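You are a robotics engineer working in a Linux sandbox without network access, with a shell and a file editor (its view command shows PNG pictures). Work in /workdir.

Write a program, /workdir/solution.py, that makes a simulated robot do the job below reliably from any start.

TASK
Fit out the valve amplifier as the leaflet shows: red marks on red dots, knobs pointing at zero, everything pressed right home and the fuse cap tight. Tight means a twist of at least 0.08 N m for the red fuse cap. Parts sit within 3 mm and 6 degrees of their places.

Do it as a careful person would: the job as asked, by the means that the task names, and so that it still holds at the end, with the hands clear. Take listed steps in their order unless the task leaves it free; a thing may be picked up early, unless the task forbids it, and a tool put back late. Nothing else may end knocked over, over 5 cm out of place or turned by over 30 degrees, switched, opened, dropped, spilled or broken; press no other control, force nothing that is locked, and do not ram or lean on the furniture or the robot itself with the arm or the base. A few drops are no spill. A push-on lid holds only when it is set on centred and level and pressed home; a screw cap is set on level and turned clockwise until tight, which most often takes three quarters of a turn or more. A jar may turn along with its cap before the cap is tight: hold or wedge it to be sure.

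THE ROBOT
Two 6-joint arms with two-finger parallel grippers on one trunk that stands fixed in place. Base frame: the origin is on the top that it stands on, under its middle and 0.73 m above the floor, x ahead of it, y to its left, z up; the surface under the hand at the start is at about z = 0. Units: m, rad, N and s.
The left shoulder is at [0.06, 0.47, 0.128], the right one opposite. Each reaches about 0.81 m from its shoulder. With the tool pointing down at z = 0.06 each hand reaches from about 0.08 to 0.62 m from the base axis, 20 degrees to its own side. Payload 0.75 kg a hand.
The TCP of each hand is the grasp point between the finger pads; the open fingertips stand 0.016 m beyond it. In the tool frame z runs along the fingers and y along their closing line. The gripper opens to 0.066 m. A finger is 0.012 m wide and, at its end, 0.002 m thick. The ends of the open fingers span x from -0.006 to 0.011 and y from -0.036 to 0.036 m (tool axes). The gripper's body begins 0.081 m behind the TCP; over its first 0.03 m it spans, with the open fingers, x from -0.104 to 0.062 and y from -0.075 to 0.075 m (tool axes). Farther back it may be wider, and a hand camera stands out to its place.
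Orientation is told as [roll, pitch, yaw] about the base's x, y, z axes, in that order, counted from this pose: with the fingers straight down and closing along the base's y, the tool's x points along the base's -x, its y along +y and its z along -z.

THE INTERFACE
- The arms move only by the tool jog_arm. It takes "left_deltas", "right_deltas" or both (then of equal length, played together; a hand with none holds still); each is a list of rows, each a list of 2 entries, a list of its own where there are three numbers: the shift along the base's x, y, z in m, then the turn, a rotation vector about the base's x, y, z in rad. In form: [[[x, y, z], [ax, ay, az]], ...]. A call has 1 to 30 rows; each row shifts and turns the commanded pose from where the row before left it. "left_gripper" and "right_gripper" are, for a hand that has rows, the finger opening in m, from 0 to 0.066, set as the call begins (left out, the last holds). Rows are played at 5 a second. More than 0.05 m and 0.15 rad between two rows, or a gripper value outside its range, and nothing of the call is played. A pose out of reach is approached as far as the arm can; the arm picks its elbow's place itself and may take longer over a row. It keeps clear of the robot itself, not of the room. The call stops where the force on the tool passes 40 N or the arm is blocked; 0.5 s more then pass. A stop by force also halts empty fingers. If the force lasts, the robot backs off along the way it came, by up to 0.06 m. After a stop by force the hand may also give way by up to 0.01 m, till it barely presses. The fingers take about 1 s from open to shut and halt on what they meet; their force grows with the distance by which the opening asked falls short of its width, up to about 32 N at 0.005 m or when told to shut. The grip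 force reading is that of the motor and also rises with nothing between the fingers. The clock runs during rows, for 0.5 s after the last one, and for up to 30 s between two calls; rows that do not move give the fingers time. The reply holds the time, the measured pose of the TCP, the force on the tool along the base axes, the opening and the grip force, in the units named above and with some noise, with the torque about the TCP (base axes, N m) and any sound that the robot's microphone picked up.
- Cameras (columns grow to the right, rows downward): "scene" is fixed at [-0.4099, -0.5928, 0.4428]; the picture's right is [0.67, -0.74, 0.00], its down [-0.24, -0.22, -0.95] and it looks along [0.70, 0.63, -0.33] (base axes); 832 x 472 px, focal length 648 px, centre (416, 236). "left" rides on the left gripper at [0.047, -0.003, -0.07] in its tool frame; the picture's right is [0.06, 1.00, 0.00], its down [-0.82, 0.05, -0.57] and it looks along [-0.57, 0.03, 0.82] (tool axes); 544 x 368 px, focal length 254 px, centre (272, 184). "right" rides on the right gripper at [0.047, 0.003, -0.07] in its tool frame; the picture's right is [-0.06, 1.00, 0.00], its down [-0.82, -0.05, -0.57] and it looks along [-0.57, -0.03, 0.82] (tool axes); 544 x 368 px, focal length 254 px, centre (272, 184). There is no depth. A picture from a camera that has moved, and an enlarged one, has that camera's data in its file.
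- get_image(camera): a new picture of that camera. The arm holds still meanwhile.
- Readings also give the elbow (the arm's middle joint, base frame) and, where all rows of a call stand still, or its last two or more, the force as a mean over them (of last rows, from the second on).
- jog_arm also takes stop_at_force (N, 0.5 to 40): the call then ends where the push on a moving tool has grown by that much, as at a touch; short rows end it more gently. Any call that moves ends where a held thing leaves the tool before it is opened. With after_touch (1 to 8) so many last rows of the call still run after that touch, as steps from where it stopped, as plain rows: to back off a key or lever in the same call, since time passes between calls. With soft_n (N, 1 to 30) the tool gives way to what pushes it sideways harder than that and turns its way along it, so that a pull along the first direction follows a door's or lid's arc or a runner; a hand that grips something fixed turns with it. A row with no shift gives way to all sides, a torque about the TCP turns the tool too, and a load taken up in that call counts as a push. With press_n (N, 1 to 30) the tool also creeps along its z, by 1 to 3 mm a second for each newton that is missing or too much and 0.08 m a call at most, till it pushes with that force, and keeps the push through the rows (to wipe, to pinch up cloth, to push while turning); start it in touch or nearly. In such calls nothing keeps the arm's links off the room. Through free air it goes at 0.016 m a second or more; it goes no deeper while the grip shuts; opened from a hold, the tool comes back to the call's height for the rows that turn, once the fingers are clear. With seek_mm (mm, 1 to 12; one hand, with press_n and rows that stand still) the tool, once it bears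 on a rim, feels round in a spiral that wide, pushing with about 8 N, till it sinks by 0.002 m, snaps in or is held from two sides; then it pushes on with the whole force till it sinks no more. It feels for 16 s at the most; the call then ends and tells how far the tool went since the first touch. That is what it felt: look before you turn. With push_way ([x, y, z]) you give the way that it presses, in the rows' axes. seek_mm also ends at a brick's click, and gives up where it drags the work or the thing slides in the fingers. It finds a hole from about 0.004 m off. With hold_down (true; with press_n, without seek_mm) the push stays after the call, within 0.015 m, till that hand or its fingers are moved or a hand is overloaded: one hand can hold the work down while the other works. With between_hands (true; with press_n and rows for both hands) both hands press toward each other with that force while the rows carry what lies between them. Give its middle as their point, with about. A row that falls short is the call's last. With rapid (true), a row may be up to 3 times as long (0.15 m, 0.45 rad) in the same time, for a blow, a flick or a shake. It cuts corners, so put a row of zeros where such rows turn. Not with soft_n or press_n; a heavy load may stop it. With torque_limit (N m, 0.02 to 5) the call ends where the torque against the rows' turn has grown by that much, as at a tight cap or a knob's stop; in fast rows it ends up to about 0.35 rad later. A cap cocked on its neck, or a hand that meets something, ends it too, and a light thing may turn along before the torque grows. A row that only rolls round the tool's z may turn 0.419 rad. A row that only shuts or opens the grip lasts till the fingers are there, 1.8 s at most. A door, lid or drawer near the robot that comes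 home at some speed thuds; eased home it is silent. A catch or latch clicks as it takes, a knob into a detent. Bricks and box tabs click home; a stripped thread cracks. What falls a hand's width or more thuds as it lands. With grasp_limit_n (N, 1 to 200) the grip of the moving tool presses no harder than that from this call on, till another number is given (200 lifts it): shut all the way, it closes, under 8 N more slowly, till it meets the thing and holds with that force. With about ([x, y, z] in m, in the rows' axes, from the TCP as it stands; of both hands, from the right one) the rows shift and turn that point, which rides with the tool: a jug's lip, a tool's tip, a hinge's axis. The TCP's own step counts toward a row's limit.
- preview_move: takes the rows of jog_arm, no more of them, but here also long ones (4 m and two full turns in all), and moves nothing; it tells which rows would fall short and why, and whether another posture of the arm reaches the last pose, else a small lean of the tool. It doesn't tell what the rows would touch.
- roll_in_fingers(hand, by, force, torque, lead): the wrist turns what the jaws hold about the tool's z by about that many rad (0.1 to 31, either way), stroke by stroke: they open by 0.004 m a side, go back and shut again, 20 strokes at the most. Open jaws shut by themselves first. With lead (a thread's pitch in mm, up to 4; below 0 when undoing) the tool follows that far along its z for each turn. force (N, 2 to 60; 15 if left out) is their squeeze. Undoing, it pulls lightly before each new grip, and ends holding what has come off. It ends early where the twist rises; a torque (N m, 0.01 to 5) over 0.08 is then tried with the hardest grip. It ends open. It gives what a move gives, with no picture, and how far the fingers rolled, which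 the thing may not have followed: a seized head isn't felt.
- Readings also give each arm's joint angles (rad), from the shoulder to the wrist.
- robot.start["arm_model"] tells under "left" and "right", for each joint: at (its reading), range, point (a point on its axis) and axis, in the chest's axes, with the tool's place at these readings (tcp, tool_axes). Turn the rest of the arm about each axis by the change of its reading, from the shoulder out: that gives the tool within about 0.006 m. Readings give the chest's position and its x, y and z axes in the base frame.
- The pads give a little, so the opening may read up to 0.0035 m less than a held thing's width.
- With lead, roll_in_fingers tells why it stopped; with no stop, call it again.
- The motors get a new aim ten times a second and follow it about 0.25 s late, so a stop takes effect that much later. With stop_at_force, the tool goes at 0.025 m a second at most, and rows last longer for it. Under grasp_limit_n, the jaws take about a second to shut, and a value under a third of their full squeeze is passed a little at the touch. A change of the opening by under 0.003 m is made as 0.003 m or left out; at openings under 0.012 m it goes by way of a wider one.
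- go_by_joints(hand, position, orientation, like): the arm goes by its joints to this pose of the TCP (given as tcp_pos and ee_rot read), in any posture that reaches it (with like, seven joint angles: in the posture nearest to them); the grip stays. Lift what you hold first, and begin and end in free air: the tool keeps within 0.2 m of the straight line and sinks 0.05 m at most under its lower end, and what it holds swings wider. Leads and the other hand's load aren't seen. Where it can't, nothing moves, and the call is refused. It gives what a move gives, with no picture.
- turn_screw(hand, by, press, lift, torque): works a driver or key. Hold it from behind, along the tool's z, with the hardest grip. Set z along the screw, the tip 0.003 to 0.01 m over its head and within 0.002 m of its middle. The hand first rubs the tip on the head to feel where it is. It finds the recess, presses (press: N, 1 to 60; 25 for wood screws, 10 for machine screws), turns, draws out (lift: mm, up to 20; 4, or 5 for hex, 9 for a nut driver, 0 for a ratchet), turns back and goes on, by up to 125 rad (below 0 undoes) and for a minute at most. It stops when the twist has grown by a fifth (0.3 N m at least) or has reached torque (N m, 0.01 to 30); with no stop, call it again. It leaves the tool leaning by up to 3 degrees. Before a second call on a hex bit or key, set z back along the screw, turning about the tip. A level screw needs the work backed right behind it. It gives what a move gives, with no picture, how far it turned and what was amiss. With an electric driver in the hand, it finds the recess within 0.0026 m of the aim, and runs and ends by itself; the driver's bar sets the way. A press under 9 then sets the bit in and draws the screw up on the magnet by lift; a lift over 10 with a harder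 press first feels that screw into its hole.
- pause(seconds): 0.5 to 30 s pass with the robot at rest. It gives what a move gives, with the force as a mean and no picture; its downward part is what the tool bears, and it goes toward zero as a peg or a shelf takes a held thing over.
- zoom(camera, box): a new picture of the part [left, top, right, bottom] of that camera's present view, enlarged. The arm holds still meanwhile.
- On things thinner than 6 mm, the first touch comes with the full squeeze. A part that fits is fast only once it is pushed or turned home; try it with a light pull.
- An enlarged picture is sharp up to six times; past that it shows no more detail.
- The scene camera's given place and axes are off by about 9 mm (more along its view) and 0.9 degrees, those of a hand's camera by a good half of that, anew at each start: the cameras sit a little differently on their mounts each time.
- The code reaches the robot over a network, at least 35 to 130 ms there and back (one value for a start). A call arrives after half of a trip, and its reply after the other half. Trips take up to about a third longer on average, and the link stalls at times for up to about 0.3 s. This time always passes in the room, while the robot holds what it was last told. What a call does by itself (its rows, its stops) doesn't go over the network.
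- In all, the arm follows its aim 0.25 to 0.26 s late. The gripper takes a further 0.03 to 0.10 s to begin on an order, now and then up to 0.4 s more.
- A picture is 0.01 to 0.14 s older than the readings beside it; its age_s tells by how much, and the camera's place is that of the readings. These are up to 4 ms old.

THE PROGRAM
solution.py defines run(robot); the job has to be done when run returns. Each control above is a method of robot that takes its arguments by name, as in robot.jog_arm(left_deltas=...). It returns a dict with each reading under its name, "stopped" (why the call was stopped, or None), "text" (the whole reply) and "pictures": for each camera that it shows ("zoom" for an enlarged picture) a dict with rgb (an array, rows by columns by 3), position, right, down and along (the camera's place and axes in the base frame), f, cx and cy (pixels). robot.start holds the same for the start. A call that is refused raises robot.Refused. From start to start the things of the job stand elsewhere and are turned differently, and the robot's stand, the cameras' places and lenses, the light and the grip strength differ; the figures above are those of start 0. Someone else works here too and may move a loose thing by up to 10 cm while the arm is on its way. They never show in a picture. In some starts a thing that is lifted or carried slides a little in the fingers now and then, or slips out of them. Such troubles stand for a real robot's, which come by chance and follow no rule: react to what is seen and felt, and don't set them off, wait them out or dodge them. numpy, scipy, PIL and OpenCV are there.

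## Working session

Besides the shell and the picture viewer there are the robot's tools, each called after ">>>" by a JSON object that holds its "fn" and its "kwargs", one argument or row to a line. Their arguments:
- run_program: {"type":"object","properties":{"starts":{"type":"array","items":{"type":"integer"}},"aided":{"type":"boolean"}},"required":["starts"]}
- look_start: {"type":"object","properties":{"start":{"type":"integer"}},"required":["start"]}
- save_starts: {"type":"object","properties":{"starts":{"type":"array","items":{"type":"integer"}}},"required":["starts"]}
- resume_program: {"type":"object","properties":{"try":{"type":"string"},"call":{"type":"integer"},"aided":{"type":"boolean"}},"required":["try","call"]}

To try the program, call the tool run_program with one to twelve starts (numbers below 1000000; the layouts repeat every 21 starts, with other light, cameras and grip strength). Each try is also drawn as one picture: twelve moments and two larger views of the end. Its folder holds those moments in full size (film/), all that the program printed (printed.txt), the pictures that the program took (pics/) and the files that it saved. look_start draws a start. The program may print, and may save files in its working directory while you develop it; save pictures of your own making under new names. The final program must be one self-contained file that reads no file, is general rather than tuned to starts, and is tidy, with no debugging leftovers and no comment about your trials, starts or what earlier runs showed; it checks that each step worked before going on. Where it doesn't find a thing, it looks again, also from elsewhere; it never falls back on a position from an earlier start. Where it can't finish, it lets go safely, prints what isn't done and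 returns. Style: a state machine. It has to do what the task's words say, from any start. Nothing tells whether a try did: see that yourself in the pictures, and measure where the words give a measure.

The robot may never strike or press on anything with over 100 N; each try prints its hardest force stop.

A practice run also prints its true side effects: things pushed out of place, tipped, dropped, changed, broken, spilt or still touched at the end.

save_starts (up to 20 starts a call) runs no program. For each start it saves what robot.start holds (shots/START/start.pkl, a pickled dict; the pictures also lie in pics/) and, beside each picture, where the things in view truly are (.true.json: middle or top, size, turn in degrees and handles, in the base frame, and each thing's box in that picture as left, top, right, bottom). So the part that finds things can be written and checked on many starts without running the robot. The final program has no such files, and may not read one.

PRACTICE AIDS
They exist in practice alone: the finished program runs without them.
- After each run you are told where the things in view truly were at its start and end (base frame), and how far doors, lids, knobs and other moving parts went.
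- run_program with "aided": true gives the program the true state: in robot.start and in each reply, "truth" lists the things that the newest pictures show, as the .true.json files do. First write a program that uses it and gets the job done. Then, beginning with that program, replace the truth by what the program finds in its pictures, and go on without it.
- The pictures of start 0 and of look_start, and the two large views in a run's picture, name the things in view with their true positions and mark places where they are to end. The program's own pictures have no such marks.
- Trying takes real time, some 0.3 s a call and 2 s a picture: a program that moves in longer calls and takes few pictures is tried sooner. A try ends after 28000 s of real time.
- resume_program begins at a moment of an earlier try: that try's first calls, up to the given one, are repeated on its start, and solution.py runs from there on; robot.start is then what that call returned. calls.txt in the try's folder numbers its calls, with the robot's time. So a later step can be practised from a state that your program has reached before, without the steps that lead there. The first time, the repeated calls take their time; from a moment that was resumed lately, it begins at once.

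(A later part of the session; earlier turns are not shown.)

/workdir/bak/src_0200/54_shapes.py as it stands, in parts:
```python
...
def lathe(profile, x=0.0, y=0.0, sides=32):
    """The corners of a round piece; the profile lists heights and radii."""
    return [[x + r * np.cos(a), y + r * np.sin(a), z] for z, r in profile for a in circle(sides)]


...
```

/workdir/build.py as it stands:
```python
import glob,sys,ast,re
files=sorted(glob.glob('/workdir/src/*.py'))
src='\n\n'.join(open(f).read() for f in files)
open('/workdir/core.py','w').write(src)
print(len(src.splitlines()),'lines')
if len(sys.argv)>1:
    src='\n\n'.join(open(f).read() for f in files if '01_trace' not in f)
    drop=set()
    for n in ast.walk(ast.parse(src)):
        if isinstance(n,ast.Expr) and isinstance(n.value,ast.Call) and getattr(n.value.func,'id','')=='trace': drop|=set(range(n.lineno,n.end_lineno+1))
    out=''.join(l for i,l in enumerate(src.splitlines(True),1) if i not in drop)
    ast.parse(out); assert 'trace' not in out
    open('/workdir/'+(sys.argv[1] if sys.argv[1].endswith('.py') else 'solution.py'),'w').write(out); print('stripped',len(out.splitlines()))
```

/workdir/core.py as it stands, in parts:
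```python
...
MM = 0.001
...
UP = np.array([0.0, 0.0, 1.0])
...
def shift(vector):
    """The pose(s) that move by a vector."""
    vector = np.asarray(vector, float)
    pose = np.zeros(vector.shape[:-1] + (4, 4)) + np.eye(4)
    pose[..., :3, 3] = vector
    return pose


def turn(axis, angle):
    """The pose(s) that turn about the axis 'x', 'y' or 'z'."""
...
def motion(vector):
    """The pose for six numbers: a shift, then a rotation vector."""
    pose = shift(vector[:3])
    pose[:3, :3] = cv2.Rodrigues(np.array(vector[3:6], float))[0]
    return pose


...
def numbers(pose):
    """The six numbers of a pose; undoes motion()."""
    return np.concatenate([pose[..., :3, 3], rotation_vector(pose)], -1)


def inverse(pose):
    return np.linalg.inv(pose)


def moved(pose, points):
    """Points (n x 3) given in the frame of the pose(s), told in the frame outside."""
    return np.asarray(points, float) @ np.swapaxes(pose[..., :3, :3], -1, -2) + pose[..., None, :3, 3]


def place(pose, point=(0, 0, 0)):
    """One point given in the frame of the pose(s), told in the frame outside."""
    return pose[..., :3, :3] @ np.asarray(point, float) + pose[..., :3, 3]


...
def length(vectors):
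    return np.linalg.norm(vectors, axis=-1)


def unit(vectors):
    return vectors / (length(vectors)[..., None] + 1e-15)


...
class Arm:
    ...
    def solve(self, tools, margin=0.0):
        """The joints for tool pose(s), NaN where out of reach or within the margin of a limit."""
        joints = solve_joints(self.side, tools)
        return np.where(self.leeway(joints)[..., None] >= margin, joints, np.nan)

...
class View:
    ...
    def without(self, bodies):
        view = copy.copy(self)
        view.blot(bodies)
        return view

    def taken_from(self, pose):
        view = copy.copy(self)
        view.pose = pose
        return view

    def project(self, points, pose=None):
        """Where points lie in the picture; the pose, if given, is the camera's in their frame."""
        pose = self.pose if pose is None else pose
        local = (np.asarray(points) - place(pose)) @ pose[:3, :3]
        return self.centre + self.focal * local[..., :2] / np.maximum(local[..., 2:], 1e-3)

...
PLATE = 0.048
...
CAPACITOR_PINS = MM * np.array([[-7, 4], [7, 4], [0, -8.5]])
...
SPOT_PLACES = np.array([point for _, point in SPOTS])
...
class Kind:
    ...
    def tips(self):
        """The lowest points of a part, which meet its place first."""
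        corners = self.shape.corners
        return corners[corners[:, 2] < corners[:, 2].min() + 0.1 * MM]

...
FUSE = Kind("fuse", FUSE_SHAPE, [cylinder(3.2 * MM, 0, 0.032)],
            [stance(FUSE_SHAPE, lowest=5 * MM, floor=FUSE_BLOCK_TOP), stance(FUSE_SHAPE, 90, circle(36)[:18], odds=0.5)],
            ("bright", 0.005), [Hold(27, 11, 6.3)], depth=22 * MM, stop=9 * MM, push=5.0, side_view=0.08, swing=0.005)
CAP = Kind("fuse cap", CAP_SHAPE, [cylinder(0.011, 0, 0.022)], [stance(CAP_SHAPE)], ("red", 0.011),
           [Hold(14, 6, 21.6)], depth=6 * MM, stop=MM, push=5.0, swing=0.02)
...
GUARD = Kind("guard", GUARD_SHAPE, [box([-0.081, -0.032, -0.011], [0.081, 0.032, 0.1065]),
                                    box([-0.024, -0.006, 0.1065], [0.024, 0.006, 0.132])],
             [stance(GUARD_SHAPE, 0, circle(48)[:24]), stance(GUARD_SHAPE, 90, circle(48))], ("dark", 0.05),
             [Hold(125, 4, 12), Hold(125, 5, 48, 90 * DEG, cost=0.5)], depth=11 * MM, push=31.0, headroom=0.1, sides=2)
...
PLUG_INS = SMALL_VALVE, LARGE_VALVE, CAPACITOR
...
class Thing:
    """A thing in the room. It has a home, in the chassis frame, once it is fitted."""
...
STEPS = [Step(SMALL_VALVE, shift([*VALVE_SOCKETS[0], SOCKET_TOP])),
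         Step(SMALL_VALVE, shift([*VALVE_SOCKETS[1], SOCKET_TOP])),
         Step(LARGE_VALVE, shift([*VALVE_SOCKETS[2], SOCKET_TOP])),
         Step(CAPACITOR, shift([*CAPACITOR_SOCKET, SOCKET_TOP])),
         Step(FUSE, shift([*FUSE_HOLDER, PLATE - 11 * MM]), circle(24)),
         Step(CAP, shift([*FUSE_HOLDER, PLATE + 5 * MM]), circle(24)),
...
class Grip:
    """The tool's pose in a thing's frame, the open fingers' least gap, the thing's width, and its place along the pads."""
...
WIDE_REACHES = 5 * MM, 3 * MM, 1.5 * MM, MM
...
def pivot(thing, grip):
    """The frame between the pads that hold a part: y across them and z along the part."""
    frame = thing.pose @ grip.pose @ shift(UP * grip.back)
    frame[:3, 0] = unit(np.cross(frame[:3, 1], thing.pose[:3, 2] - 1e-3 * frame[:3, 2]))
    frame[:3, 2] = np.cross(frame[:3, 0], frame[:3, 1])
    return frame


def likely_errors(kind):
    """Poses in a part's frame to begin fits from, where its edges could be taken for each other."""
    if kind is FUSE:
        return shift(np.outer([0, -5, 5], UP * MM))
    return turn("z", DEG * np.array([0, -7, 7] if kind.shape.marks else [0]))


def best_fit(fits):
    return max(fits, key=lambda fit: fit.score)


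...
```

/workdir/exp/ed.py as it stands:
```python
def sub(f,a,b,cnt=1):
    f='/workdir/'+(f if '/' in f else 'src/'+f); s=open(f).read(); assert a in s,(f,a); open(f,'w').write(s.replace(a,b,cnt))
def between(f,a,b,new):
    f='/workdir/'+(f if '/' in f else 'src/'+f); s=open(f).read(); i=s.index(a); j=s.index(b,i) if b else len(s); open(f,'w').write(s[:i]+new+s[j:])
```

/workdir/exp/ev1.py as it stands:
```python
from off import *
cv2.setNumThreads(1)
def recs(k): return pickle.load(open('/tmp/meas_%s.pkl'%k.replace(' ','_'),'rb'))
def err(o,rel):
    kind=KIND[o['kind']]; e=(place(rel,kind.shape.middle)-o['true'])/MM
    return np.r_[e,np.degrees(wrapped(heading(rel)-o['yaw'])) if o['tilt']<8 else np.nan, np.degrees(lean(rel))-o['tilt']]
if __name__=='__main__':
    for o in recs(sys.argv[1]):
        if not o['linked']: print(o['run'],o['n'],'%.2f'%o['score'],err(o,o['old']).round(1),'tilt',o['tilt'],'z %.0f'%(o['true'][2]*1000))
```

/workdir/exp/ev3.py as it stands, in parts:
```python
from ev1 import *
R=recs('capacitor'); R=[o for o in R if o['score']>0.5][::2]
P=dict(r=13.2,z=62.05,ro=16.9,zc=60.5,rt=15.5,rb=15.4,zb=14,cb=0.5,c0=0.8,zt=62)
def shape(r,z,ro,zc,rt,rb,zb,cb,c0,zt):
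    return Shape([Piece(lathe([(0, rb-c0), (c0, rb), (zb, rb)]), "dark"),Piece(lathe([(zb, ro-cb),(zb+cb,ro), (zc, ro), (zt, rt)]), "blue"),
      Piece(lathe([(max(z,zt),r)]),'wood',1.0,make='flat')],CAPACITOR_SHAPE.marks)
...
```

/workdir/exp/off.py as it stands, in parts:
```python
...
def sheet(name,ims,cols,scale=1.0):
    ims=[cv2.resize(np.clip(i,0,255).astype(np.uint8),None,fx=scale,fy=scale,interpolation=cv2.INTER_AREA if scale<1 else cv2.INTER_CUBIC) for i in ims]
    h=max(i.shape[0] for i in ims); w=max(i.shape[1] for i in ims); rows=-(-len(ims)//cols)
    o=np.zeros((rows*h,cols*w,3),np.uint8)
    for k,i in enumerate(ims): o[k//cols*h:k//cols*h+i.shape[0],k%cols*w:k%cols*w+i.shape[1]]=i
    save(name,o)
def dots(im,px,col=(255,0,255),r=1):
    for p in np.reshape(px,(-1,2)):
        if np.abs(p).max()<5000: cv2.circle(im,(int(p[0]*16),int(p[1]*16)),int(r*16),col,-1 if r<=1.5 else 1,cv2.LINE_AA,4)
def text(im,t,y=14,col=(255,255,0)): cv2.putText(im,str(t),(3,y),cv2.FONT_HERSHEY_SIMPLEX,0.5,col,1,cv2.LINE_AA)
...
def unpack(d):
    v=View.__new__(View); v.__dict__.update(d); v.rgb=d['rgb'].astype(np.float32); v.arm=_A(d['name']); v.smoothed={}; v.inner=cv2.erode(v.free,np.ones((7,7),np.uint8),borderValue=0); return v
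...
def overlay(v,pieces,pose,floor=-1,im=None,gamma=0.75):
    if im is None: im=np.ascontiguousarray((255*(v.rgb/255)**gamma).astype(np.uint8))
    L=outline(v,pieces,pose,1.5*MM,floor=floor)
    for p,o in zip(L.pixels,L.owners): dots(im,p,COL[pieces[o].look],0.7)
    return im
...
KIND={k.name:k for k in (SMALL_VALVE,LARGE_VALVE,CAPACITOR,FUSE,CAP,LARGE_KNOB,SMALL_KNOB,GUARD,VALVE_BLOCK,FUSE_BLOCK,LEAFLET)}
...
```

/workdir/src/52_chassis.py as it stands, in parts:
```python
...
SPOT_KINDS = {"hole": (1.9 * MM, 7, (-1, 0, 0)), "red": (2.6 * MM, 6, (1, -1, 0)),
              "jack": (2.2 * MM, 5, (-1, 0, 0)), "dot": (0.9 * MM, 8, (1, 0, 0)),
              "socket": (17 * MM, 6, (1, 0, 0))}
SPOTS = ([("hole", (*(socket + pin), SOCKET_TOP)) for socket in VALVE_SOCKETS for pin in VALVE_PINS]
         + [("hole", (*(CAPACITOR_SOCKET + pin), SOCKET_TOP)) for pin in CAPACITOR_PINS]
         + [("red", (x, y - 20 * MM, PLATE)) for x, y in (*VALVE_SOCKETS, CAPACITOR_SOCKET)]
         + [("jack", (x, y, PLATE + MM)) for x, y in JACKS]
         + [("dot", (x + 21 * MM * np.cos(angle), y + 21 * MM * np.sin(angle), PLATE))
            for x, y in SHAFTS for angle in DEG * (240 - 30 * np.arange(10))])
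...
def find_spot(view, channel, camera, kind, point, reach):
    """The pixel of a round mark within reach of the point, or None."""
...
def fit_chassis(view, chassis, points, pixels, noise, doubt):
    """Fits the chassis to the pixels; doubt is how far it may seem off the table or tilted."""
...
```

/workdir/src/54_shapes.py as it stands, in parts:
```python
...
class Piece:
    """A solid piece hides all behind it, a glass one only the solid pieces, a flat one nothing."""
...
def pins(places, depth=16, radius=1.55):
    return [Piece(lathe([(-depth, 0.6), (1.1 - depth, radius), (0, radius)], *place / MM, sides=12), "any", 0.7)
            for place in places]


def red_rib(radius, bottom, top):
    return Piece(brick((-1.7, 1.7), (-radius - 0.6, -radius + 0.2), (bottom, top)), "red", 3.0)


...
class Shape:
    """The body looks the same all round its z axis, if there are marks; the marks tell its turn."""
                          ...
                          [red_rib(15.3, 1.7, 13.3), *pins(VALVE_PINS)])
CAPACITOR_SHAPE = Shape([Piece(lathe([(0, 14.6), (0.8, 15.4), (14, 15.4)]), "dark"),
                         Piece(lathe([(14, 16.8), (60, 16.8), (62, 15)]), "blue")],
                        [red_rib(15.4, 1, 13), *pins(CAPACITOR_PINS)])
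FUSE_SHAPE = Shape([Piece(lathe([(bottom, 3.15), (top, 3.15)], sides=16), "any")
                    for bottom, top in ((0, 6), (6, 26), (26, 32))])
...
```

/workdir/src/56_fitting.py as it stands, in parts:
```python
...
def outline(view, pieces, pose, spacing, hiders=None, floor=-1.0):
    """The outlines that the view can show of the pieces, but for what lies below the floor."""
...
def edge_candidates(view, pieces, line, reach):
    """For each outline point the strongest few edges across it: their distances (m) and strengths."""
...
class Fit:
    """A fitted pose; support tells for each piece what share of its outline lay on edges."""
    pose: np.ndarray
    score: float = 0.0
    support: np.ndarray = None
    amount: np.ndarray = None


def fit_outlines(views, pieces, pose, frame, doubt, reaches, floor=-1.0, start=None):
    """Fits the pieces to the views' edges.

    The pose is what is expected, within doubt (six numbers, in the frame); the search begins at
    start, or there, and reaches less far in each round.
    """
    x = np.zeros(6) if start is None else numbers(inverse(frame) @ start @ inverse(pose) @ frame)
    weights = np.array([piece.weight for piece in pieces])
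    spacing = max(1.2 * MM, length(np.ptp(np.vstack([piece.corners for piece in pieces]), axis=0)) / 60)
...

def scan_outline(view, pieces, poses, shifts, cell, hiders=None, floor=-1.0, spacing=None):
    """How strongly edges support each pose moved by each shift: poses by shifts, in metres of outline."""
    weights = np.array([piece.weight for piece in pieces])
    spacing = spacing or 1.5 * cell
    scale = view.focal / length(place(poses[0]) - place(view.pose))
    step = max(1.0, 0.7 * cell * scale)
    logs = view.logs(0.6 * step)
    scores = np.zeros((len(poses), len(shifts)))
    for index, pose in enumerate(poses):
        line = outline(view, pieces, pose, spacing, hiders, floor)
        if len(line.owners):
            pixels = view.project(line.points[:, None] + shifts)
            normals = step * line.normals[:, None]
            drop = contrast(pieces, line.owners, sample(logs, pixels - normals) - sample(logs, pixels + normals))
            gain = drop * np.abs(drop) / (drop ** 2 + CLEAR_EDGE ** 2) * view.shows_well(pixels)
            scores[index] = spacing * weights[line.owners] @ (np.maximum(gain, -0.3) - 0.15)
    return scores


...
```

```bash
cd /workdir/exp && cat > p1.py <<'EOF'
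from ed import *
between('54_shapes.py','CAPACITOR_SHAPE = ','FUSE_SHAPE = ','''CAPACITOR_SHAPE = Shape([Piece(lathe([(0, 14.7), (0.8, 15.5), (13.8, 15.5)]), "dark"),
                         Piece(lathe([(13.8, 16.4), (14.3, 16.9), (60.5, 16.9), (62, 15.5)]), "blue"),
                         Piece(lathe([(62, 13.5)]), "wood", make="flat")],
                        [red_rib(15.5, 1, 13), *pins(CAPACITOR_PINS)])
''')
sub('56_fitting.py','''    amount: np.ndarray = None
''','''    amount: np.ndarray = None
    drift: np.ndarray = None
''')
between('56_fitting.py','def fit_outlines(','def scan_outline','''def fit_outlines(views, pieces, pose, frame, doubt, reaches, floor=-1.0, start=None, play=np.zeros((3, 3))):
    """Fits the pieces to the views' edges.

    The pose is what is expected, within doubt (six numbers, in the frame); the search begins at
    start, or there, and reaches less far in each round. All views but the first may have drifted
    together, by about the play's columns.
    """
    x, doubt = np.zeros(9), np.array([*doubt, 1, 1, 1])
    if start is not None:
        x[:6] = numbers(inverse(frame) @ start @ inverse(pose) @ frame)
    weights = np.array([piece.weight for piece in pieces])
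    spacing = max(1.2 * MM, length(np.ptp(np.vstack([piece.corners for piece in pieces]), axis=0)) / 60)
    for reach in reaches:
        current = frame @ motion(x)
        rows = []
        for index, view in enumerate(views):
            view = view.taken_from(shift(play @ x[6:]) @ view.pose) if index else view
            line = outline(view, pieces, current @ inverse(frame) @ pose, spacing, floor=floor)
            if len(line.owners) >= 4:
                offsets, strengths, scale = edge_candidates(view, pieces, line, reach)
                local = moved(inverse(current), line.points)
                nudged = [view.project(moved(frame @ motion(x[:6] + 1e-5 * nudge), local)) for nudge in np.eye(6)]
                slopes = np.einsum("knd,nd->nk", nudged - line.pixels, line.normals) / 1e-5 / scale[:, None]
                slopes = np.hstack([slopes, -slopes[:, :3] @ frame[:3, :3].T @ play * (index > 0)])
                rows.append((offsets, strengths, slopes, line.owners, np.maximum(0.2 * MM, 0.6 / scale)))
        if not rows:
            return Fit(pose, 0.0, np.zeros(len(pieces)), np.zeros(len(pieces)), np.zeros(3))
        offsets, strengths, slopes, owners, noise = map(np.concatenate, zip(*rows))
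        change = np.zeros(9)
        for share in np.geomspace(1 / 2, 1 / 6, 8):
            blur = np.maximum(noise, reach * share)
            belief = strengths * np.exp(-0.5 * ((offsets - (slopes @ change)[:, None]) / blur[:, None]) ** 2)
            total = belief.sum(1) + 1e-9
            trust = 0.3 * weights[owners] * total / (total + 0.15) / blur ** 2
            normal = slopes.T @ (slopes * trust[:, None]) + np.diag(1 / doubt ** 2)
            change = np.linalg.solve(normal, slopes.T @ (trust * (belief * offsets).sum(1) / total) - x / doubt ** 2)
        x = x + change
    misses = (offsets - (slopes @ change)[:, None]) / (1.6 * noise[:, None])
    hits = (strengths * np.exp(-0.5 * misses ** 2)).max(1)
    amount = np.bincount(owners, minlength=len(pieces)) * spacing
    support = np.bincount(owners, hits, len(pieces)) * spacing / (amount + 1e-9)
    score = (support * amount) @ weights / (amount @ weights)
    return Fit(frame @ motion(x) @ inverse(frame) @ pose, score, support, amount, play @ x[6:])


''')
EOF
python3 p1.py && cd .. && python3 build.py && cd exp && cat > ev5.py <<'EOF'
from ev1 import *
def setup(o):
    kind=KIND[o['kind']]; g=dict(o['grip']); g.pop('lost',None); vs=[unpack(d) for d in o['views']]
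    g['pose']=inverse(o['prior'])@vs[0].tool
    home=o['chassis']; return kind,Thing(kind,o['prior']),Grip(**g),vs
def floor_for(kind): return {FUSE:PLATE+11*MM,CAP:PLATE+4*MM,GUARD:PLATE}.get(kind,PLATE+2*MM if kind in PLUG_INS else PLATE+MM)
def play_for(vs,th,sig):
    if len(vs)>2: return sig*np.eye(3)
    s=unit(place(th.pose)-place(vs[1].pose)); return sig*(np.eye(3)-np.outer(s,s))
def doubt_for(kind,slack=1.0): return [4*MM*slack,1.5*MM,5*MM*slack,0.015,kind.swing*slack,0.15 if kind.shape.marks else 0.015]
def seq(o,kind,th,g,vs):
    fl=floor_for(kind); starts=likely_errors(kind); ft=partial(fit_held,thing=th,grip=g,reaches=WIDE_REACHES,floor=fl,starts=starts)
    pose=ft(vs[:1]).pose; tips=pose@shift(kind.tips.mean(0)); sides=vs[1:]
    f=best_fit(fit_outlines(sides,kind.shape.pieces,pose,tips,[3*MM,3*MM,3*MM,0.01,0.01,0.15 if kind.shape.marks else .01],WIDE_REACHES,fl,pose@s) for s in starts)
    ch=(place(tips)-place(f.pose,kind.tips.mean(0)))*(f.score>=0.24)
    if len(sides)==1: s=unit(place(tips)-place(sides[0].pose)); ch-=s*(s@ch)
    f=ft([vs[0]]+[v.taken_from(shift(ch)@v.pose) for v in sides]); f.drift=ch; return f
def joint(o,kind,th,g,vs,sig=2*MM):
    pl=play_for(vs,th,sig if not o['linked'] else 0.3*MM) if len(vs)>1 else np.zeros((3,3))
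    return best_fit(fit_outlines(vs,kind.shape.pieces,th.pose,pivot(th,g),doubt_for(kind),WIDE_REACHES,floor_for(kind),th.pose@s,pl) for s in likely_errors(kind))
def report(name,E):
    E=np.array(E); lat=np.hypot(E[:,0],E[:,1])
    print('%-10s lat p50 %.1f p80 %.1f p95 %.1f | z p50 %.1f p95 %.1f | yaw p50 %.1f p80 %.1f p95 %.1f | score %.2f'%(name,*np.percentile(lat,[50,80,95]),*np.percentile(abs(E[:,2]),[50,95]),*np.nanpercentile(abs(E[:,3]),[50,80,95]),E[:,5].mean()),flush=True)
def evaluate(kinds,methods,linked=(False,),show=None):
    R={n:[] for n in ['old',*methods]}; names=[]
    for k in kinds:
      for o in recs(k):
        if o['linked'] not in linked or o['score']<0.24: continue
        a=setup(o); R['old'].append([*err(o,o['old']),o['score']]); names.append('%s %s'%(o['run'],o['n']))
        for n,m in methods.items():
            f=m(o,*a); R[n].append([*err(o,inverse(shift(f.drift)@o['chassis'])@f.pose),f.score])
    for n,E in R.items(): report(n,E)
    if show:
        for i,n in enumerate(names):
            e=R[show][i]
            if np.hypot(*e[:2])>2 or abs(e[3])>5 or abs(e[2])>2.5: print(n,np.round(e,1),'old',np.round(R['old'][i],1))
    return R
if __name__=='__main__': evaluate(['capacitor'],dict(seq=seq,joint=joint,j1=partial(joint,sig=MM)),show='joint')
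EOF
time python3 ev5.py | cut -c1-150
```

```text
2913 lines
old        lat p50 1.3 p80 2.4 p95 4.1 | z p50 0.9 p95 3.4 | yaw p50 2.6 p80 4.4 p95 10.4 | score 0.58
seq        lat p50 1.2 p80 2.4 p95 4.2 | z p50 0.9 p95 3.4 | yaw p50 1.9 p80 3.3 p95 12.3 | score 0.54
joint      lat p50 1.1 p80 2.3 p95 3.4 | z p50 0.8 p95 2.8 | yaw p50 1.4 p80 2.7 p95 4.0 | score 0.60
j1         lat p50 1.1 p80 2.3 p95 3.4 | z p50 0.8 p95 2.8 | yaw p50 1.5 p80 2.9 p95 4.0 | score 0.60
029_start45 [167, 168] [-1.4 -2.4  0.8  0.1 -0.5  0.6] old [ 0.5 -2.3  0.8  0.4 -1.1  0.6]
029_start45 [170, 171] [ 1.3 -1.9  1.6  1.   0.5  0.6] old [ 0.3 -3.2  1.7  4.5  0.6  0.7]
029_start45 [173, 174] [ 0.6 -3.   1.2 -1.7  0.1  0.7] old [ 1.2 -3.5  1.9  7.7 -0.5  0.6]
029_start45 [176, 177] [ 1.2 -5.3  3.3 -2.5  0.3  0.6] old [ 1.6 -6.1  3.8  7.3  0.3  0.6]
029_start45 [179, 180] [ 0.8 -3.8  3.2 -0.6  0.5  0.7] old [ 1.1 -5.3  3.9  6.6 -0.7  0.6]
029_start45 [195, 196] [ 0.3 -2.8  0.7 -1.5 -0.1  0.6] old [ 0.6 -3.   1.3  4.2 -0.7  0.7]
029_start45 [198, 199] [ 0.5 -3.4  1.  -1.9 -0.1  0.6] old [ 0.4 -4.1  1.1  3.7 -0.8  0.6]
029_start45 [202, 203] [ 0.6 -2.7  1.5 -2.3 -0.6  0.7] old [ 0.8 -3.3  1.7  1.5 -0.9  0.7]
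029_start45 [205, 206] [ 1.7 -4.2  2.   nan -0.5  0.6] old [  7.3  -3.9   0.7   nan -10.9   0.7]
029_start45 [208, 209] [ 4.6 -2.7  1.8  nan -8.5  0.3] old [ 7.9 -2.9  1.6  nan -9.4  0.7]
029_start50 [97, 98] [ 0.9 -3.3  1.6  0.7  1.2  0.6] old [ 0.1 -4.   2.2  8.8 -0.2  0.8]
029_start50 [100, 101] [ 1.1 -3.2  2.2  0.6  0.9  0.6] old [ 0.7 -4.   3.   7.8 -1.5  0.8]
029_start54 [70, 71] [-2.5  1.6  0.8  2.6 -1.   0.6] old [ 0.1  0.5  0.2  2.2 -1.1  0.6]
029_start54 [73, 74] [-1.4  2.6 -0.9  2.1 -1.8  0.6] old [-0.3  1.7 -0.8  2.8 -1.3  0.7]
029_start54 [76, 77] [-0.5  2.7 -2.   1.5 -0.3  0.6] old [-0.8  1.9 -1.4  3.5 -0.6  0.7]
029_start54 [79, 80] [-1.2  2.5 -2.   0.8  0.5  0.6] old [-1.1  2.3 -1.8  4.  -0.9  0.7]
030_start56 [102, 103, 104] [-1.5 -1.9  1.6 -4.  -0.4  0.6] old [-1.6 -1.1  1.4  2.7 -0.3  0.5]
030_start57 [112, 113, 114] [ 1.2 -1.6 -0.4 -6.8  0.1  0.5] old [ 1.  -2.  -0.6  1.3 -1.   0.4]
030_start57 [116, 117] [-0.5 -2.  -1.5  4.6 -0.9  0.6] old [-0.6 -1.7 -1.4  5.7  0.1  0.5]
030_start57 [122, 123] [-0.  -1.6 -1.  26.6 -0.4  0.6] old [-0.8 -1.6 -1.  28.6 -5.3  0.4]
030_start57 [176, 177, 178] [2.1 0.2 3.8 0.4 0.7 0.5] old [  2.3   0.5   4.1 -12.8  -0.9   0.3]
030_start58 [98, 99] [ 1.4 -1.6 -2.6  3.8 -0.8  0.6] old [ 1.7 -1.7 -2.5  2.7 -0.4  0.5]
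030_start61 [98, 99, 100] [-0.1 -2.1 -1.7  5.5 -0.1  0.5] old [ 0.1 -1.6 -1.2  1.1 -0.3  0.5]
030_start62 [86, 87, 88] [-2.4  0.6  2.8 -3.5 -0.6  0.5] old [-2.2  0.6  3.6 -1.6 -0.6  0.5]
030_start64 [110, 111] [ 0.8 -1.9  0.8 -1.  -0.5  0.6] old [ 1.1 -2.4  1.2 -2.4 -0.1  0.6]
030_start64 [113, 114] [ 0.8 -2.1  0.  -0.8 -0.8  0.6] old [ 0.9 -2.3  0.1 -1.1 -0.7  0.6]
030_start64 [122, 123] [ 0.9 -2.1 -6.9 -0.6 -0.4  0.6] old [ 1.1 -2.3 -6.6 -2.1 -0.6  0.6]
real	0m21.124s
user	0m20.902s
sys	0m0.272s
```

```bash
cd /workdir/exp && cat > ev6.py <<'EOF'
from ev5 import *
ims=[]
for o in recs('capacitor'):
    if len(o['views'])==3 and o['n'][0] in (102,176,86,98):
        kind,th,g,vs=setup(o); T=o['chassis']@shift(o['true'])@turn('z',o['yaw'])@shift(-kind.shape.middle)
        for v in vs:
            im=overlay(v,kind.shape.pieces,T); dots(im,v.project(moved(o['chassis'],SPOT_PLACES)),(255,128,0),1.2); text(im,'%s %s'%(o['run'],o['n'])); ims.append(im)
sheet('a.png',ims,3,1.0)
EOF
python3 ev6.py
```

```text
(no output)
```

View /workdir/v/a.png

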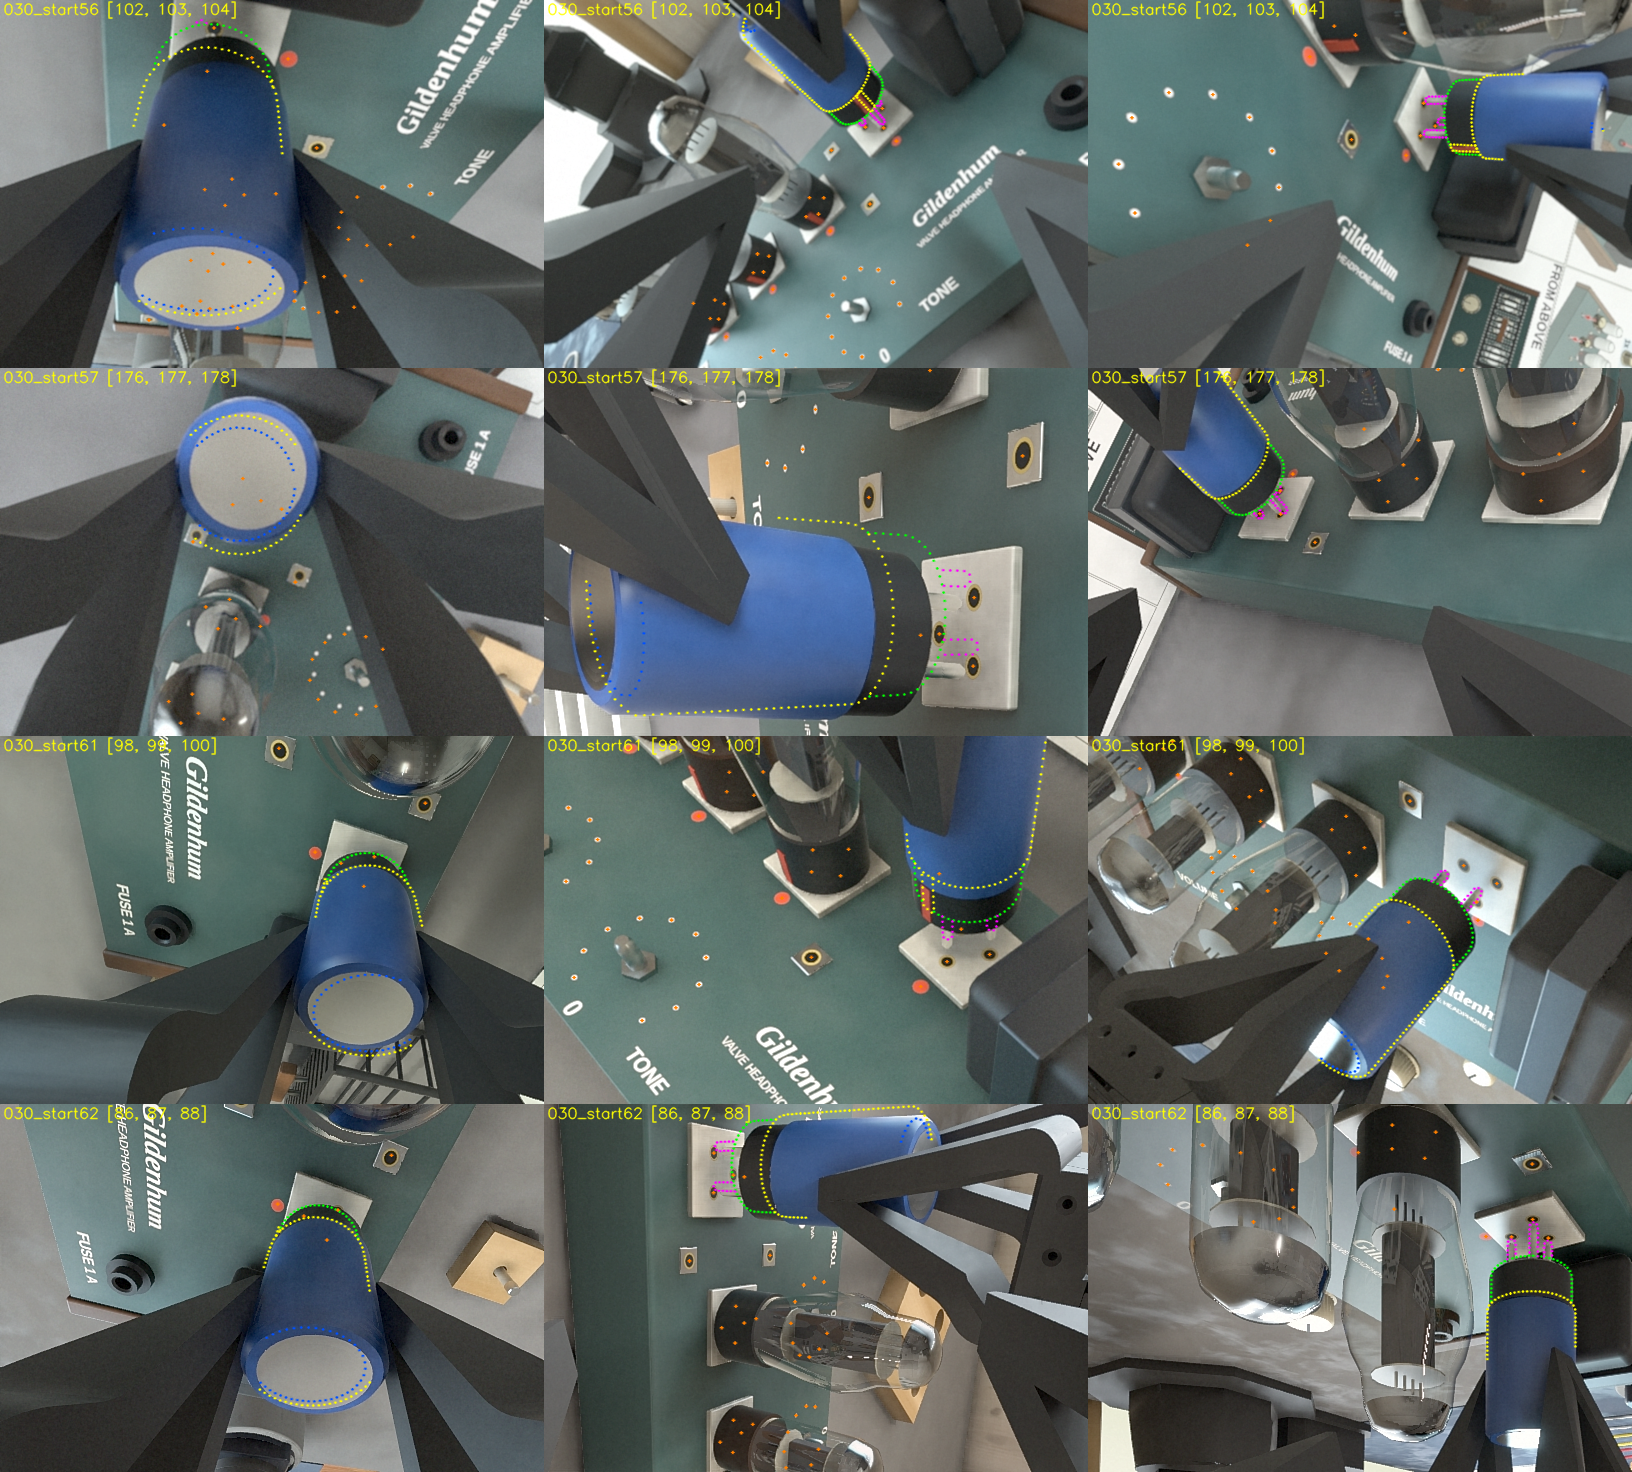

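```bash
cd /workdir/exp && cat > p1.py <<'EOF'
from ed import *
between('52_chassis.py','def track_chassis(','def chassis_pattern','''def find_marks(view, chassis, reach):
    """Which of the marks show within reach of their places, and their pixels."""
    channels = {kind: view.rgb @ np.float32(weights) for kind, (_, _, weights) in SPOT_KINDS.items()}
    camera = inverse(chassis) @ view.pose
    pixels = [find_spot(view, channels[kind], camera, kind, point, reach) for (kind, _), point in zip(SPOTS, SPOT_PLACES)]
    indices = np.flatnonzero([pixel is not None for pixel in pixels])
    return indices, np.reshape([pixels[index] for index in indices], (-1, 2))


def track_chassis(view, chassis, doubt, reaches=(4 * MM, 2 * MM, 1 * MM)):
    """The chassis pose near the given one that the marks show, and which marks were seen."""
    pixel_size = length(place(view.pose) - place(chassis, UP * PLATE)) / view.focal
    noise = max(0.3, 0.15 * MM / pixel_size)
    for reach in reaches:
        indices, pixels = find_marks(view, chassis, reach)
        if len(indices) < 4:
            return chassis, indices[:0]
        chassis, errors = fit_chassis(view, chassis, SPOT_PLACES[indices], pixels,
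                                      max(noise, reach / pixel_size / 5), np.array(doubt))
    return chassis, indices[errors < 3 * noise]


''')
EOF
python3 p1.py && cd .. && python3 build.py && cd exp && cat > ev7.py <<'EOF'
from ev5 import *
def bare(o,th,v):
    k=[s.kind for s in STEPS].index(th.kind); fitted=[Thing(s.kind,o['chassis']@s.home) for s in STEPS[:k]]
    return v.without([b for t in [th,*fitted] for b in t.bodies])
def shifts(o,th,v,reach=5*MM):
    b=bare(o,th,v); C=o['chassis']; idx,px=find_marks(b,C,reach); P=moved(C,SPOT_PLACES[idx])
    rays=unit(b.rays(px)) if len(idx) else np.zeros((0,3)); d=place(b.pose)-P; s=d-rays*(rays*d).sum(1,keepdims=True)
    return idx,s,rays
if __name__=='__main__':
  for k in sys.argv[1:]:
    for o in recs(k)[::2]:
      if not o['linked'] and o['score']>0.24:
        kind,th,g,vs=setup(o); idx,s,rays=shifts(o,th,vs[0])
        print(o['run'][4:],o['n'][0],' '.join('%s%s'%(SPOTS[i][0][0],str((x@o['chassis'][:3,:3]/MM).round().astype(int)).replace('  ',' ').replace('[ ','[')) for i,x in zip(idx,s)))
EOF
python3 ev7.py capacitor guard | cut -c1-170
```

```text
2917 lines
start45 167 d[-1 -2 2] d[-1 -2 2] d[-1 -2 1]
start45 173 r[-1 -3 1]
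start45 179 
start45 192 r[0 0 0] d[0 2 -2] d[0 2 -1]
start45 198 r[-1 1 0] d[2 -3 -1]
start45 205 r[-2 1 1] d[0 0 0]
start46 79 d[0 1 0]
start46 85 
start47 63 h[-1 1 0] h[-1 2 0] r[-1 2 0]
start47 69 h[0 1 0] h[0 1 0] r[0 1 0] j[0 0 0]
start49 132 r[2 -1 1]
start50 97 r[0 -2 0]
start51 84 h[0 1 0] h[0 1 0] r[0 1 0]
start51 90 r[0 0 0]
start52 91 h[2 -1 1] h[2 -1 1] r[1 -1 1]
start52 97 r[2 -1 1]
start52 104 r[3 -1 1]
start52 110 r[2 -1 1]
start53 115 r[1 -1 0] j[1 0 0] d[1 -1 0] d[1 -1 0] d[1 -1 0]
start53 121 r[3 -3 0] j[3 -2 0] d[5 -4 -1] d[5 -3 0]
start54 73 r[-1 2 0]
start54 79 r[-1 4 -1]
start56 106 r[0 2 0] j[0 2 -1] d[0 2 -1] d[-1 2 -1] d[-1 2 -1]
start57 108 r[-1 1 0] j[-1 2 0]
start57 116 r[0 -2 0] j[0 -2 1] d[1 -1 0]
start57 122 r[-2 -3 2]
start57 150 r[-1 -1 1] j[-1 -1 0] j[-1 -1 1]
start57 156 r[0 -1 0] j[1 -1 0] d[0 -1 1] d[0 -1 0] d[0 -1 0]
start57 172 r[0 -1 0] j[0 0 0] d[0 0 0] d[0 0 0]
start57 243 r[1 2 0] j[0 2 0] d[0 2 -1] d[0 2 -1] d[0 2 -1]
start57 255 j[0 1 0] d[0 0 0]
start58 95 h[-1 0 0] h[-1 0 0] r[-1 0 0]
start58 101 r[0 0 0]
start58 107 r[0 0 0]
start60 85 r[0 0 0] j[0 0 0] d[0 0 0] d[0 0 0] d[0 0 0] d[0 0 0]
start61 98 r[0 0 0] j[1 0 0] j[1 0 0]
start61 105 r[0 1 0] j[0 1 0] j[0 1 0]
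start62 86 r[1 0 0] j[1 0 0]
start62 93 r[1 0 0] j[1 0 0]
start63 108 r[0 -1 0] j[0 -1 0] j[0 -1 0]
start63 115 r[0 0 0] j[1 0 0]
start64 102 h[-1 -1 -1] h[-1 -1 -1] r[-1 -1 -1]
start64 110 r[1 1 1]
start64 118 r[1 -1 0]
start64 216 r[0 0 0]
start47 170 
start47 176 d[-2 1 -1]
start48 173 d[-2 0 0] d[-2 0 0] d[-2 0 0] d[-2 0 -1]
start50 187 d[0 5 -2] d[3 -4 2] d[-3 -5 1]
start50 195 
start50 201 d[-1 0 0] d[-1 0 0] d[-1 0 0] d[-1 0 0] d[-1 0 0]
start50 207 d[-1 0 0] d[-1 0 0] d[-1 0 0] d[-1 0 0] d[-1 0 0]
start50 215 d[0 2 -1] d[0 2 -1] d[0 2 -1] d[0 2 -1] d[0 2 -1]
start50 221 d[2 -3 1] d[-4 -4 0]
start51 183 d[-2 1 0] d[-2 1 -1] d[-2 1 -1] d[-2 2 -1]
start54 202 
start54 208 d[-2 1 0] d[-2 1 -1] d[-2 1 -1] d[-3 1 -1]
start58 205 
start58 211 d[-2 0 1] d[-3 -1 0] d[-2 -1 0] d[-3 -1 0]
start58 217 d[-1 1 0] d[-2 1 0] d[-1 1 0] d[-2 0 0]
start58 226 d[-4 -2 1] d[-4 -2 1] d[-4 -2 1] d[-5 -2 0]
start58 233 d[-2 0 0] d[-2 0 0] d[-2 0 0] d[-2 -1 0]
start58 241 
start58 254 
start58 260 d[-2 -1 1] d[-2 -1 1] d[-2 -1 1] d[-2 -2 0]
start58 266 d[-1 0 0] d[-1 0 0] d[-1 0 0] d[-1 0 0]
start59 216 d[0 0 0] d[0 0 0] d[0 0 0] d[0 0 0] d[0 0 0] d[0 0 0]
start60 182 
start60 190 d[1 1 0] d[1 1 0]
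start63 206 
start64 301 
start64 309 d[-2 -1 1] d[-2 0 0] d[-2 -1 0] d[-2 -1 0]
```

```bash
cd /workdir/exp && cat > ev8.py <<'EOF'
from ev7 import *
def glimpse(o,th,v):
    idx,s,rays=shifts(o,th,v)
    agree=length(s[:,None]-s)<1.5*MM
    votes=agree@np.array([1/3 if SPOTS[i][0]=='dot' else 1 for i in idx])
    if votes.max(initial=0)<0.99: return None
    c=agree[votes.argmax()]; return s[c].mean(0),unit(rays[c].mean(0))
def gl(o,kind,th,g,vs,iso=0.0,keep=2,sig=2*MM):
    vs=vs[:keep]; q=glimpse(o,th,vs[0]); sh=np.zeros(3)
    if q is None: pl=play_for(vs,th,sig)
    else:
        sh,r=q; s=unit(place(th.pose)-place(vs[1].pose)); pl=sig*np.outer(r,r)+iso*(np.eye(3)-np.outer(s,s))
        vs=[vs[0]]+[v.taken_from(shift(sh)@v.pose) for v in vs[1:]]
    f=best_fit(fit_outlines(vs,kind.shape.pieces,th.pose,pivot(th,g),doubt_for(kind),WIDE_REACHES,floor_for(kind),th.pose@s,pl) for s in likely_errors(kind))
    f.drift=f.drift+sh; return f
import ev5
_r=ev5.recs
ev5.recs=lambda k:[o for o in _r(k) if len(o['views'])==2]
if __name__=='__main__': evaluate(sys.argv[1:],dict(joint=joint,gl=gl,gl3=partial(gl,iso=0.3*MM),gl7=partial(gl,iso=0.7*MM)),show='gl3')
EOF
(python3 ev8.py capacitor > /tmp/o1 &  python3 ev8.py guard > /tmp/o2; wait; python3 ev8.py 'small valve' 'large knob' 'small knob' > /tmp/o3; cat /tmp/o1 /tmp/o2 /tmp/o3) | cut -c1-150
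```

```text
old        lat p50 1.2 p80 2.5 p95 4.3 | z p50 0.8 p95 3.0 | yaw p50 2.7 p80 5.0 p95 10.3 | score 0.60
joint      lat p50 1.1 p80 2.3 p95 3.5 | z p50 0.8 p95 2.5 | yaw p50 1.4 p80 2.5 p95 3.8 | score 0.62
gl         lat p50 1.1 p80 1.9 p95 4.0 | z p50 0.7 p95 2.4 | yaw p50 1.4 p80 2.5 p95 4.8 | score 0.58
gl3        lat p50 1.0 p80 1.8 p95 4.0 | z p50 0.7 p95 2.5 | yaw p50 1.4 p80 2.5 p95 4.1 | score 0.61
gl7        lat p50 1.0 p80 1.9 p95 4.0 | z p50 0.7 p95 2.5 | yaw p50 1.4 p80 2.4 p95 3.9 | score 0.62
029_start45 [176, 177] [ 1.2 -5.3  3.3 -2.5  0.3  0.6] old [ 1.6 -6.1  3.8  7.3  0.3  0.6]
029_start45 [179, 180] [ 0.8 -3.8  3.2 -0.6  0.5  0.7] old [ 1.1 -5.3  3.9  6.6 -0.7  0.6]
029_start45 [195, 196] [ 0.4 -3.   0.7 -1.4 -0.1  0.6] old [ 0.6 -3.   1.3  4.2 -0.7  0.7]
029_start45 [198, 199] [ 1.6 -4.5  1.6 -2.6 -0.4  0.6] old [ 0.4 -4.1  1.1  3.7 -0.8  0.6]
029_start45 [202, 203] [ 0.6 -2.7  1.5 -2.3 -0.6  0.7] old [ 0.8 -3.3  1.7  1.5 -0.9  0.7]
029_start45 [205, 206] [ 3.  -5.2  2.5  nan  1.4  0.5] old [  7.3  -3.9   0.7   nan -10.9   0.7]
029_start45 [208, 209] [ 9.8 -3.2  2.1  nan -7.8  0.3] old [ 7.9 -2.9  1.6  nan -9.4  0.7]
029_start50 [97, 98] [ 0.5 -2.3  0.8  0.6  1.1  0.6] old [ 0.1 -4.   2.2  8.8 -0.2  0.8]
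029_start53 [121, 122] [ 0.1  3.6 -2.8 -2.   0.4  0.5] old [ 0.6 -0.3  0.3 -3.7 -0.7  0.7]
030_start57 [122, 123] [ 0.   0.7  0.7 26.3 -0.4  0.6] old [-0.8 -1.6 -1.  28.6 -5.3  0.4]
030_start57 [150, 151] [-1.2  2.4  2.3 -3.1 -0.3  0.6] old [-1.3  1.7  1.9 -2.1 -1.6  0.5]
030_start58 [98, 99] [ 1.6 -1.9 -2.4  3.7 -0.8  0.6] old [ 1.7 -1.7 -2.5  2.7 -0.4  0.5]
030_start62 [96, 97] [-0.3 -0.4 -0.5 -5.  -0.1  0.6] old [-0.1 -0.4 -0.4  3.9 -0.6  0.6]
030_start64 [122, 123] [ 1.  -2.3 -6.7 -0.3 -0.4  0.6] old [ 1.1 -2.3 -6.6 -2.1 -0.6  0.6]
old        lat p50 1.2 p80 3.0 p95 5.1 | z p50 0.8 p95 3.0 | yaw p50 179.3 p80 179.8 p95 180.0 | score 0.43
joint      lat p50 1.4 p80 2.8 p95 5.7 | z p50 1.0 p95 2.6 | yaw p50 179.2 p80 179.8 p95 179.9 | score 0.44
gl         lat p50 1.4 p80 2.6 p95 5.7 | z p50 0.7 p95 2.5 | yaw p50 179.2 p80 179.7 p95 179.9 | score 0.43
gl3        lat p50 1.3 p80 2.7 p95 5.7 | z p50 0.7 p95 2.5 | yaw p50 179.2 p80 179.7 p95 179.9 | score 0.43
gl7        lat p50 1.4 p80 2.7 p95 5.7 | z p50 0.7 p95 2.5 | yaw p50 179.2 p80 179.7 p95 179.8 | score 0.43
029_start47 [170, 171] [ 2.   1.8 -1.4  0.3  0.4  0.5] old [ 1.   0.7 -0.1  0.3  0.5  0.5]
029_start47 [173, 174] [-1.2 -2.6 -0.7 -0.4  0.6  0.5] old [ 0.3 -0.7 -0.2 -0.3  0.2  0.5]
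029_start50 [184, 185] [ -1.    0.6  -1.2 178.7  -0.1   0.5] old [ -0.5   0.8  -0.9 179.   -0.5   0.4]
029_start50 [187, 188] [  1.4   6.5  -0.2 179.2  -0.2   0.4] old [  0.3   4.9  -1.3 179.2  -0.1   0.4]
029_start50 [190, 191] [  0.6   5.4  -1.  178.4   0.5   0.4] old [  0.4   4.9  -1.  178.8   0.3   0.4]
029_start50 [195, 196] [  0.1   0.8  -0.2 179.6  -0.1   0.4] old [  0.3   0.7  -0.6 179.7  -0.3   0.5]
029_start50 [198, 199] [  0.6   0.9  -0.3 179.1   0.6   0.3] old [  0.5   0.3  -0.7 179.6   0.4   0.4]
029_start50 [201, 202] [  1.2   0.6  -0.7 179.3  -0.5   0.4] old [  0.   -0.4  -2.2 179.6  -0.2   0.4]
029_start50 [204, 205] [  0.8   0.3   0.1 179.5  -0.6   0.3] old [  0.8  -0.1  -0.3 180.    0.    0.4]
029_start50 [207, 208] [  0.1   0.3   0.2 178.7  -0.4   0.3] old [ -0.6  -1.1  -0.8 179.4  -0.2   0.4]
029_start50 [212, 213] [  -0.1    2.6    0.3 -179.8   -0.4    0.4] old [  -0.     2.1   -0.7 -179.8   -0.2    0.4]
029_start50 [215, 216] [ -0.1  -0.2  -0.7 179.5  -0.6   0.4] old [ -0.    1.5  -0.8 179.5  -1.    0.4]
029_start50 [218, 219] [  0.4   5.8  -1.9 179.7   0.5   0.4] old [  0.2   5.8  -1.6 179.8   0.3   0.4]
029_start50 [221, 222] [  1.2   6.2  -2.  178.4   1.3   0.4] old [  1.1   5.7  -1.7 178.7   0.6   0.4]
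029_start51 [183, 184] [ 0.8 -2.5 -0.3 -0.1  0.7  0.5] old [-0.2 -0.3 -0.9 -0.3  0.5  0.5]
029_start51 [186, 187] [ 1.6 -1.6  0.8 -0.2  0.4  0.4] old [-0.5 -0.  -0.6  0.   0.2  0.5]
029_start54 [202, 203] [3.  1.8 0.5 0.4 0.4 0.5] old [2.1 0.3 0.3 0.4 0.3 0.5]
029_start54 [208, 209] [ 2.1 -0.9  0.2  0.1  0.2  0.4] old [ 0.   0.3 -0.4  0.2  0.1  0.5]
030_start58 [205, 206] [ -0.4   1.4  -0.1 179.2  -1.    0.5] old [ -0.6   1.3   0.1 179.3  -1.    0.5]
030_start58 [208, 209] [  -0.6    0.9    2.8 -179.8   -0.5    0.4] old [  -0.7    0.7    2.8 -179.7   -0.6    0.4]
030_start58 [211, 212] [  1.2   0.8   0.  179.5  -0.3   0.4] old [ -0.6  -0.   -0.7 179.9  -0.3   0.4]
030_start58 [214, 215] [  0.4  -0.5   0.2 179.3  -0.4   0.4] old [ -0.2  -0.5  -1.6 179.1  -0.7   0.3]
030_start58 [217, 218] [   0.9    0.     0.4 -179.8    0.     0.4] old [  -1.5   -0.6   -0.  -179.7   -0.9    0.3]
030_start58 [222, 223] [ -1.3   0.   -0.6 179.   -0.5   0.5] old [ -1.7  -3.4  -3.5 179.6   1.    0.4]
030_start58 [230, 231] [ -0.2  -0.7  -0.5 179.5   0.2   0.4] old [  -2.4    3.6   -3.1 -179.3    0.6    0.3]
030_start58 [233, 234] [  -2.6    4.2   -2.8 -179.    -0.7    0.3] old [  -2.8    4.4   -2.9 -178.8   -0.9    0.3]
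030_start58 [241, 242] [ -1.5   3.7 -11.2 179.5  -0.3   0.3] old [ -1.5   4.  -11.1 179.5  -0.1   0.3]
030_start58 [254, 255] [  0.1   0.3   0.5 179.4  -0.1   0.5] old [  0.5  -0.9   0.6 179.9   0.1   0.4]
030_start58 [257, 258] [  0.5   1.2  -0.  179.   -0.2   0.4] old [ -1.2   0.6   2.9 179.3  -0.4   0.4]
030_start58 [260, 261] [  0.9   0.2   1.4 179.4  -0.6   0.4] old [ -0.4   0.2   0.8 179.3  -0.7   0.4]
030_start58 [263, 264] [  0.7   0.3   1.8 179.4   0.7   0.4] old [ -0.4   0.2   1.3 179.4   0.8   0.4]
030_start58 [266, 267] [  0.6   0.4   1.9 179.3  -0.8   0.4] old [ -0.4   0.5   1.4 179.3  -0.8   0.4]
030_start59 [213, 214] [ -0.4  -0.6  -0.4 179.8  -0.1   0.6] old [ -0.4  -0.6  -0.4 179.8  -0.1   0.6]
030_start59 [216, 217] [ -0.6   0.5   1.3 180.    0.2   0.5] old [  -0.8    1.     1.  -180.     0.2    0.4]
030_start60 [182, 183] [  1.    3.1  -1.1 179.8  -0.8   0.5] old [  1.2   3.3  -0.9 179.9  -0.7   0.5]
030_start60 [190, 191] [   0.4    1.3   -0.6 -179.9    0.2    0.5] old [   0.7    2.    -0.6 -180.     0.1    0.4]
030_start60 [193, 194] [   0.3    1.5   -1.1 -179.8    0.4    0.5] old [   0.5    2.    -0.8 -179.9    0.4    0.4]
030_start64 [301, 302] [ -1.5  -0.1  -1.5 179.6  -0.9   0.5] old [ -1.5  -0.1  -1.5 179.6  -0.9   0.5]
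030_start64 [309, 310] [ -0.5  -0.7  -0.  179.8   0.1   0.5] old [ -0.4  -1.1   0.3 179.8   0.1   0.5]
030_start64 [312, 313] [ -0.3  -0.6  -0.3 180.    0.2   0.5] old [ -0.2  -1.   -0.1 180.    0.1   0.5]
old        lat p50 2.7 p80 4.6 p95 5.9 | z p50 1.5 p95 4.1 | yaw p50 0.3 p80 0.6 p95 1.3 | score 0.57
joint      lat p50 2.7 p80 4.8 p95 6.5 | z p50 1.8 p95 3.6 | yaw p50 0.4 p80 1.1 p95 1.4 | score 0.57
gl         lat p50 0.7 p80 1.4 p95 4.3 | z p50 0.5 p95 3.0 | yaw p50 0.6 p80 1.1 p95 1.6 | score 0.53
gl3        lat p50 0.8 p80 1.4 p95 4.2 | z p50 0.4 p95 3.2 | yaw p50 0.6 p80 1.1 p95 1.6 | score 0.55
gl7        lat p50 0.8 p80 1.3 p95 4.3 | z p50 0.4 p95 3.4 | yaw p50 0.5 p80 1.1 p95 1.4 | score 0.56
029_start45 [27, 28] [-0.   1.8 -2.7  1.3 -0.3  0.5] old [-0.1  1.8  0.1  0.2  2.1  0.4]
029_start45 [36, 37] [-8.6  1.5 -5.1  3.4 -1.3  0.4] old [-5.8  1.2 -4.4  0.2 -0.9  0.5]
029_start45 [79, 80] [-6.6  0.8 -3.3  0.7 -0.2  0.5] old [-5.9  0.9 -4.6  0.3 -0.1  0.5]
030_start63 [39, 40] [ 0.4 -2.2  0.7  1.6  0.1  0.6] old [ 0.6 -2.1  0.6  1.5  0.5  0.6]
030_start63 [179, 180] [ 1.6 -1.4  3.1  1.1  0.1  0.6] old [ 0.9 -2.6  3.9  0.5  0.2  0.6]
```

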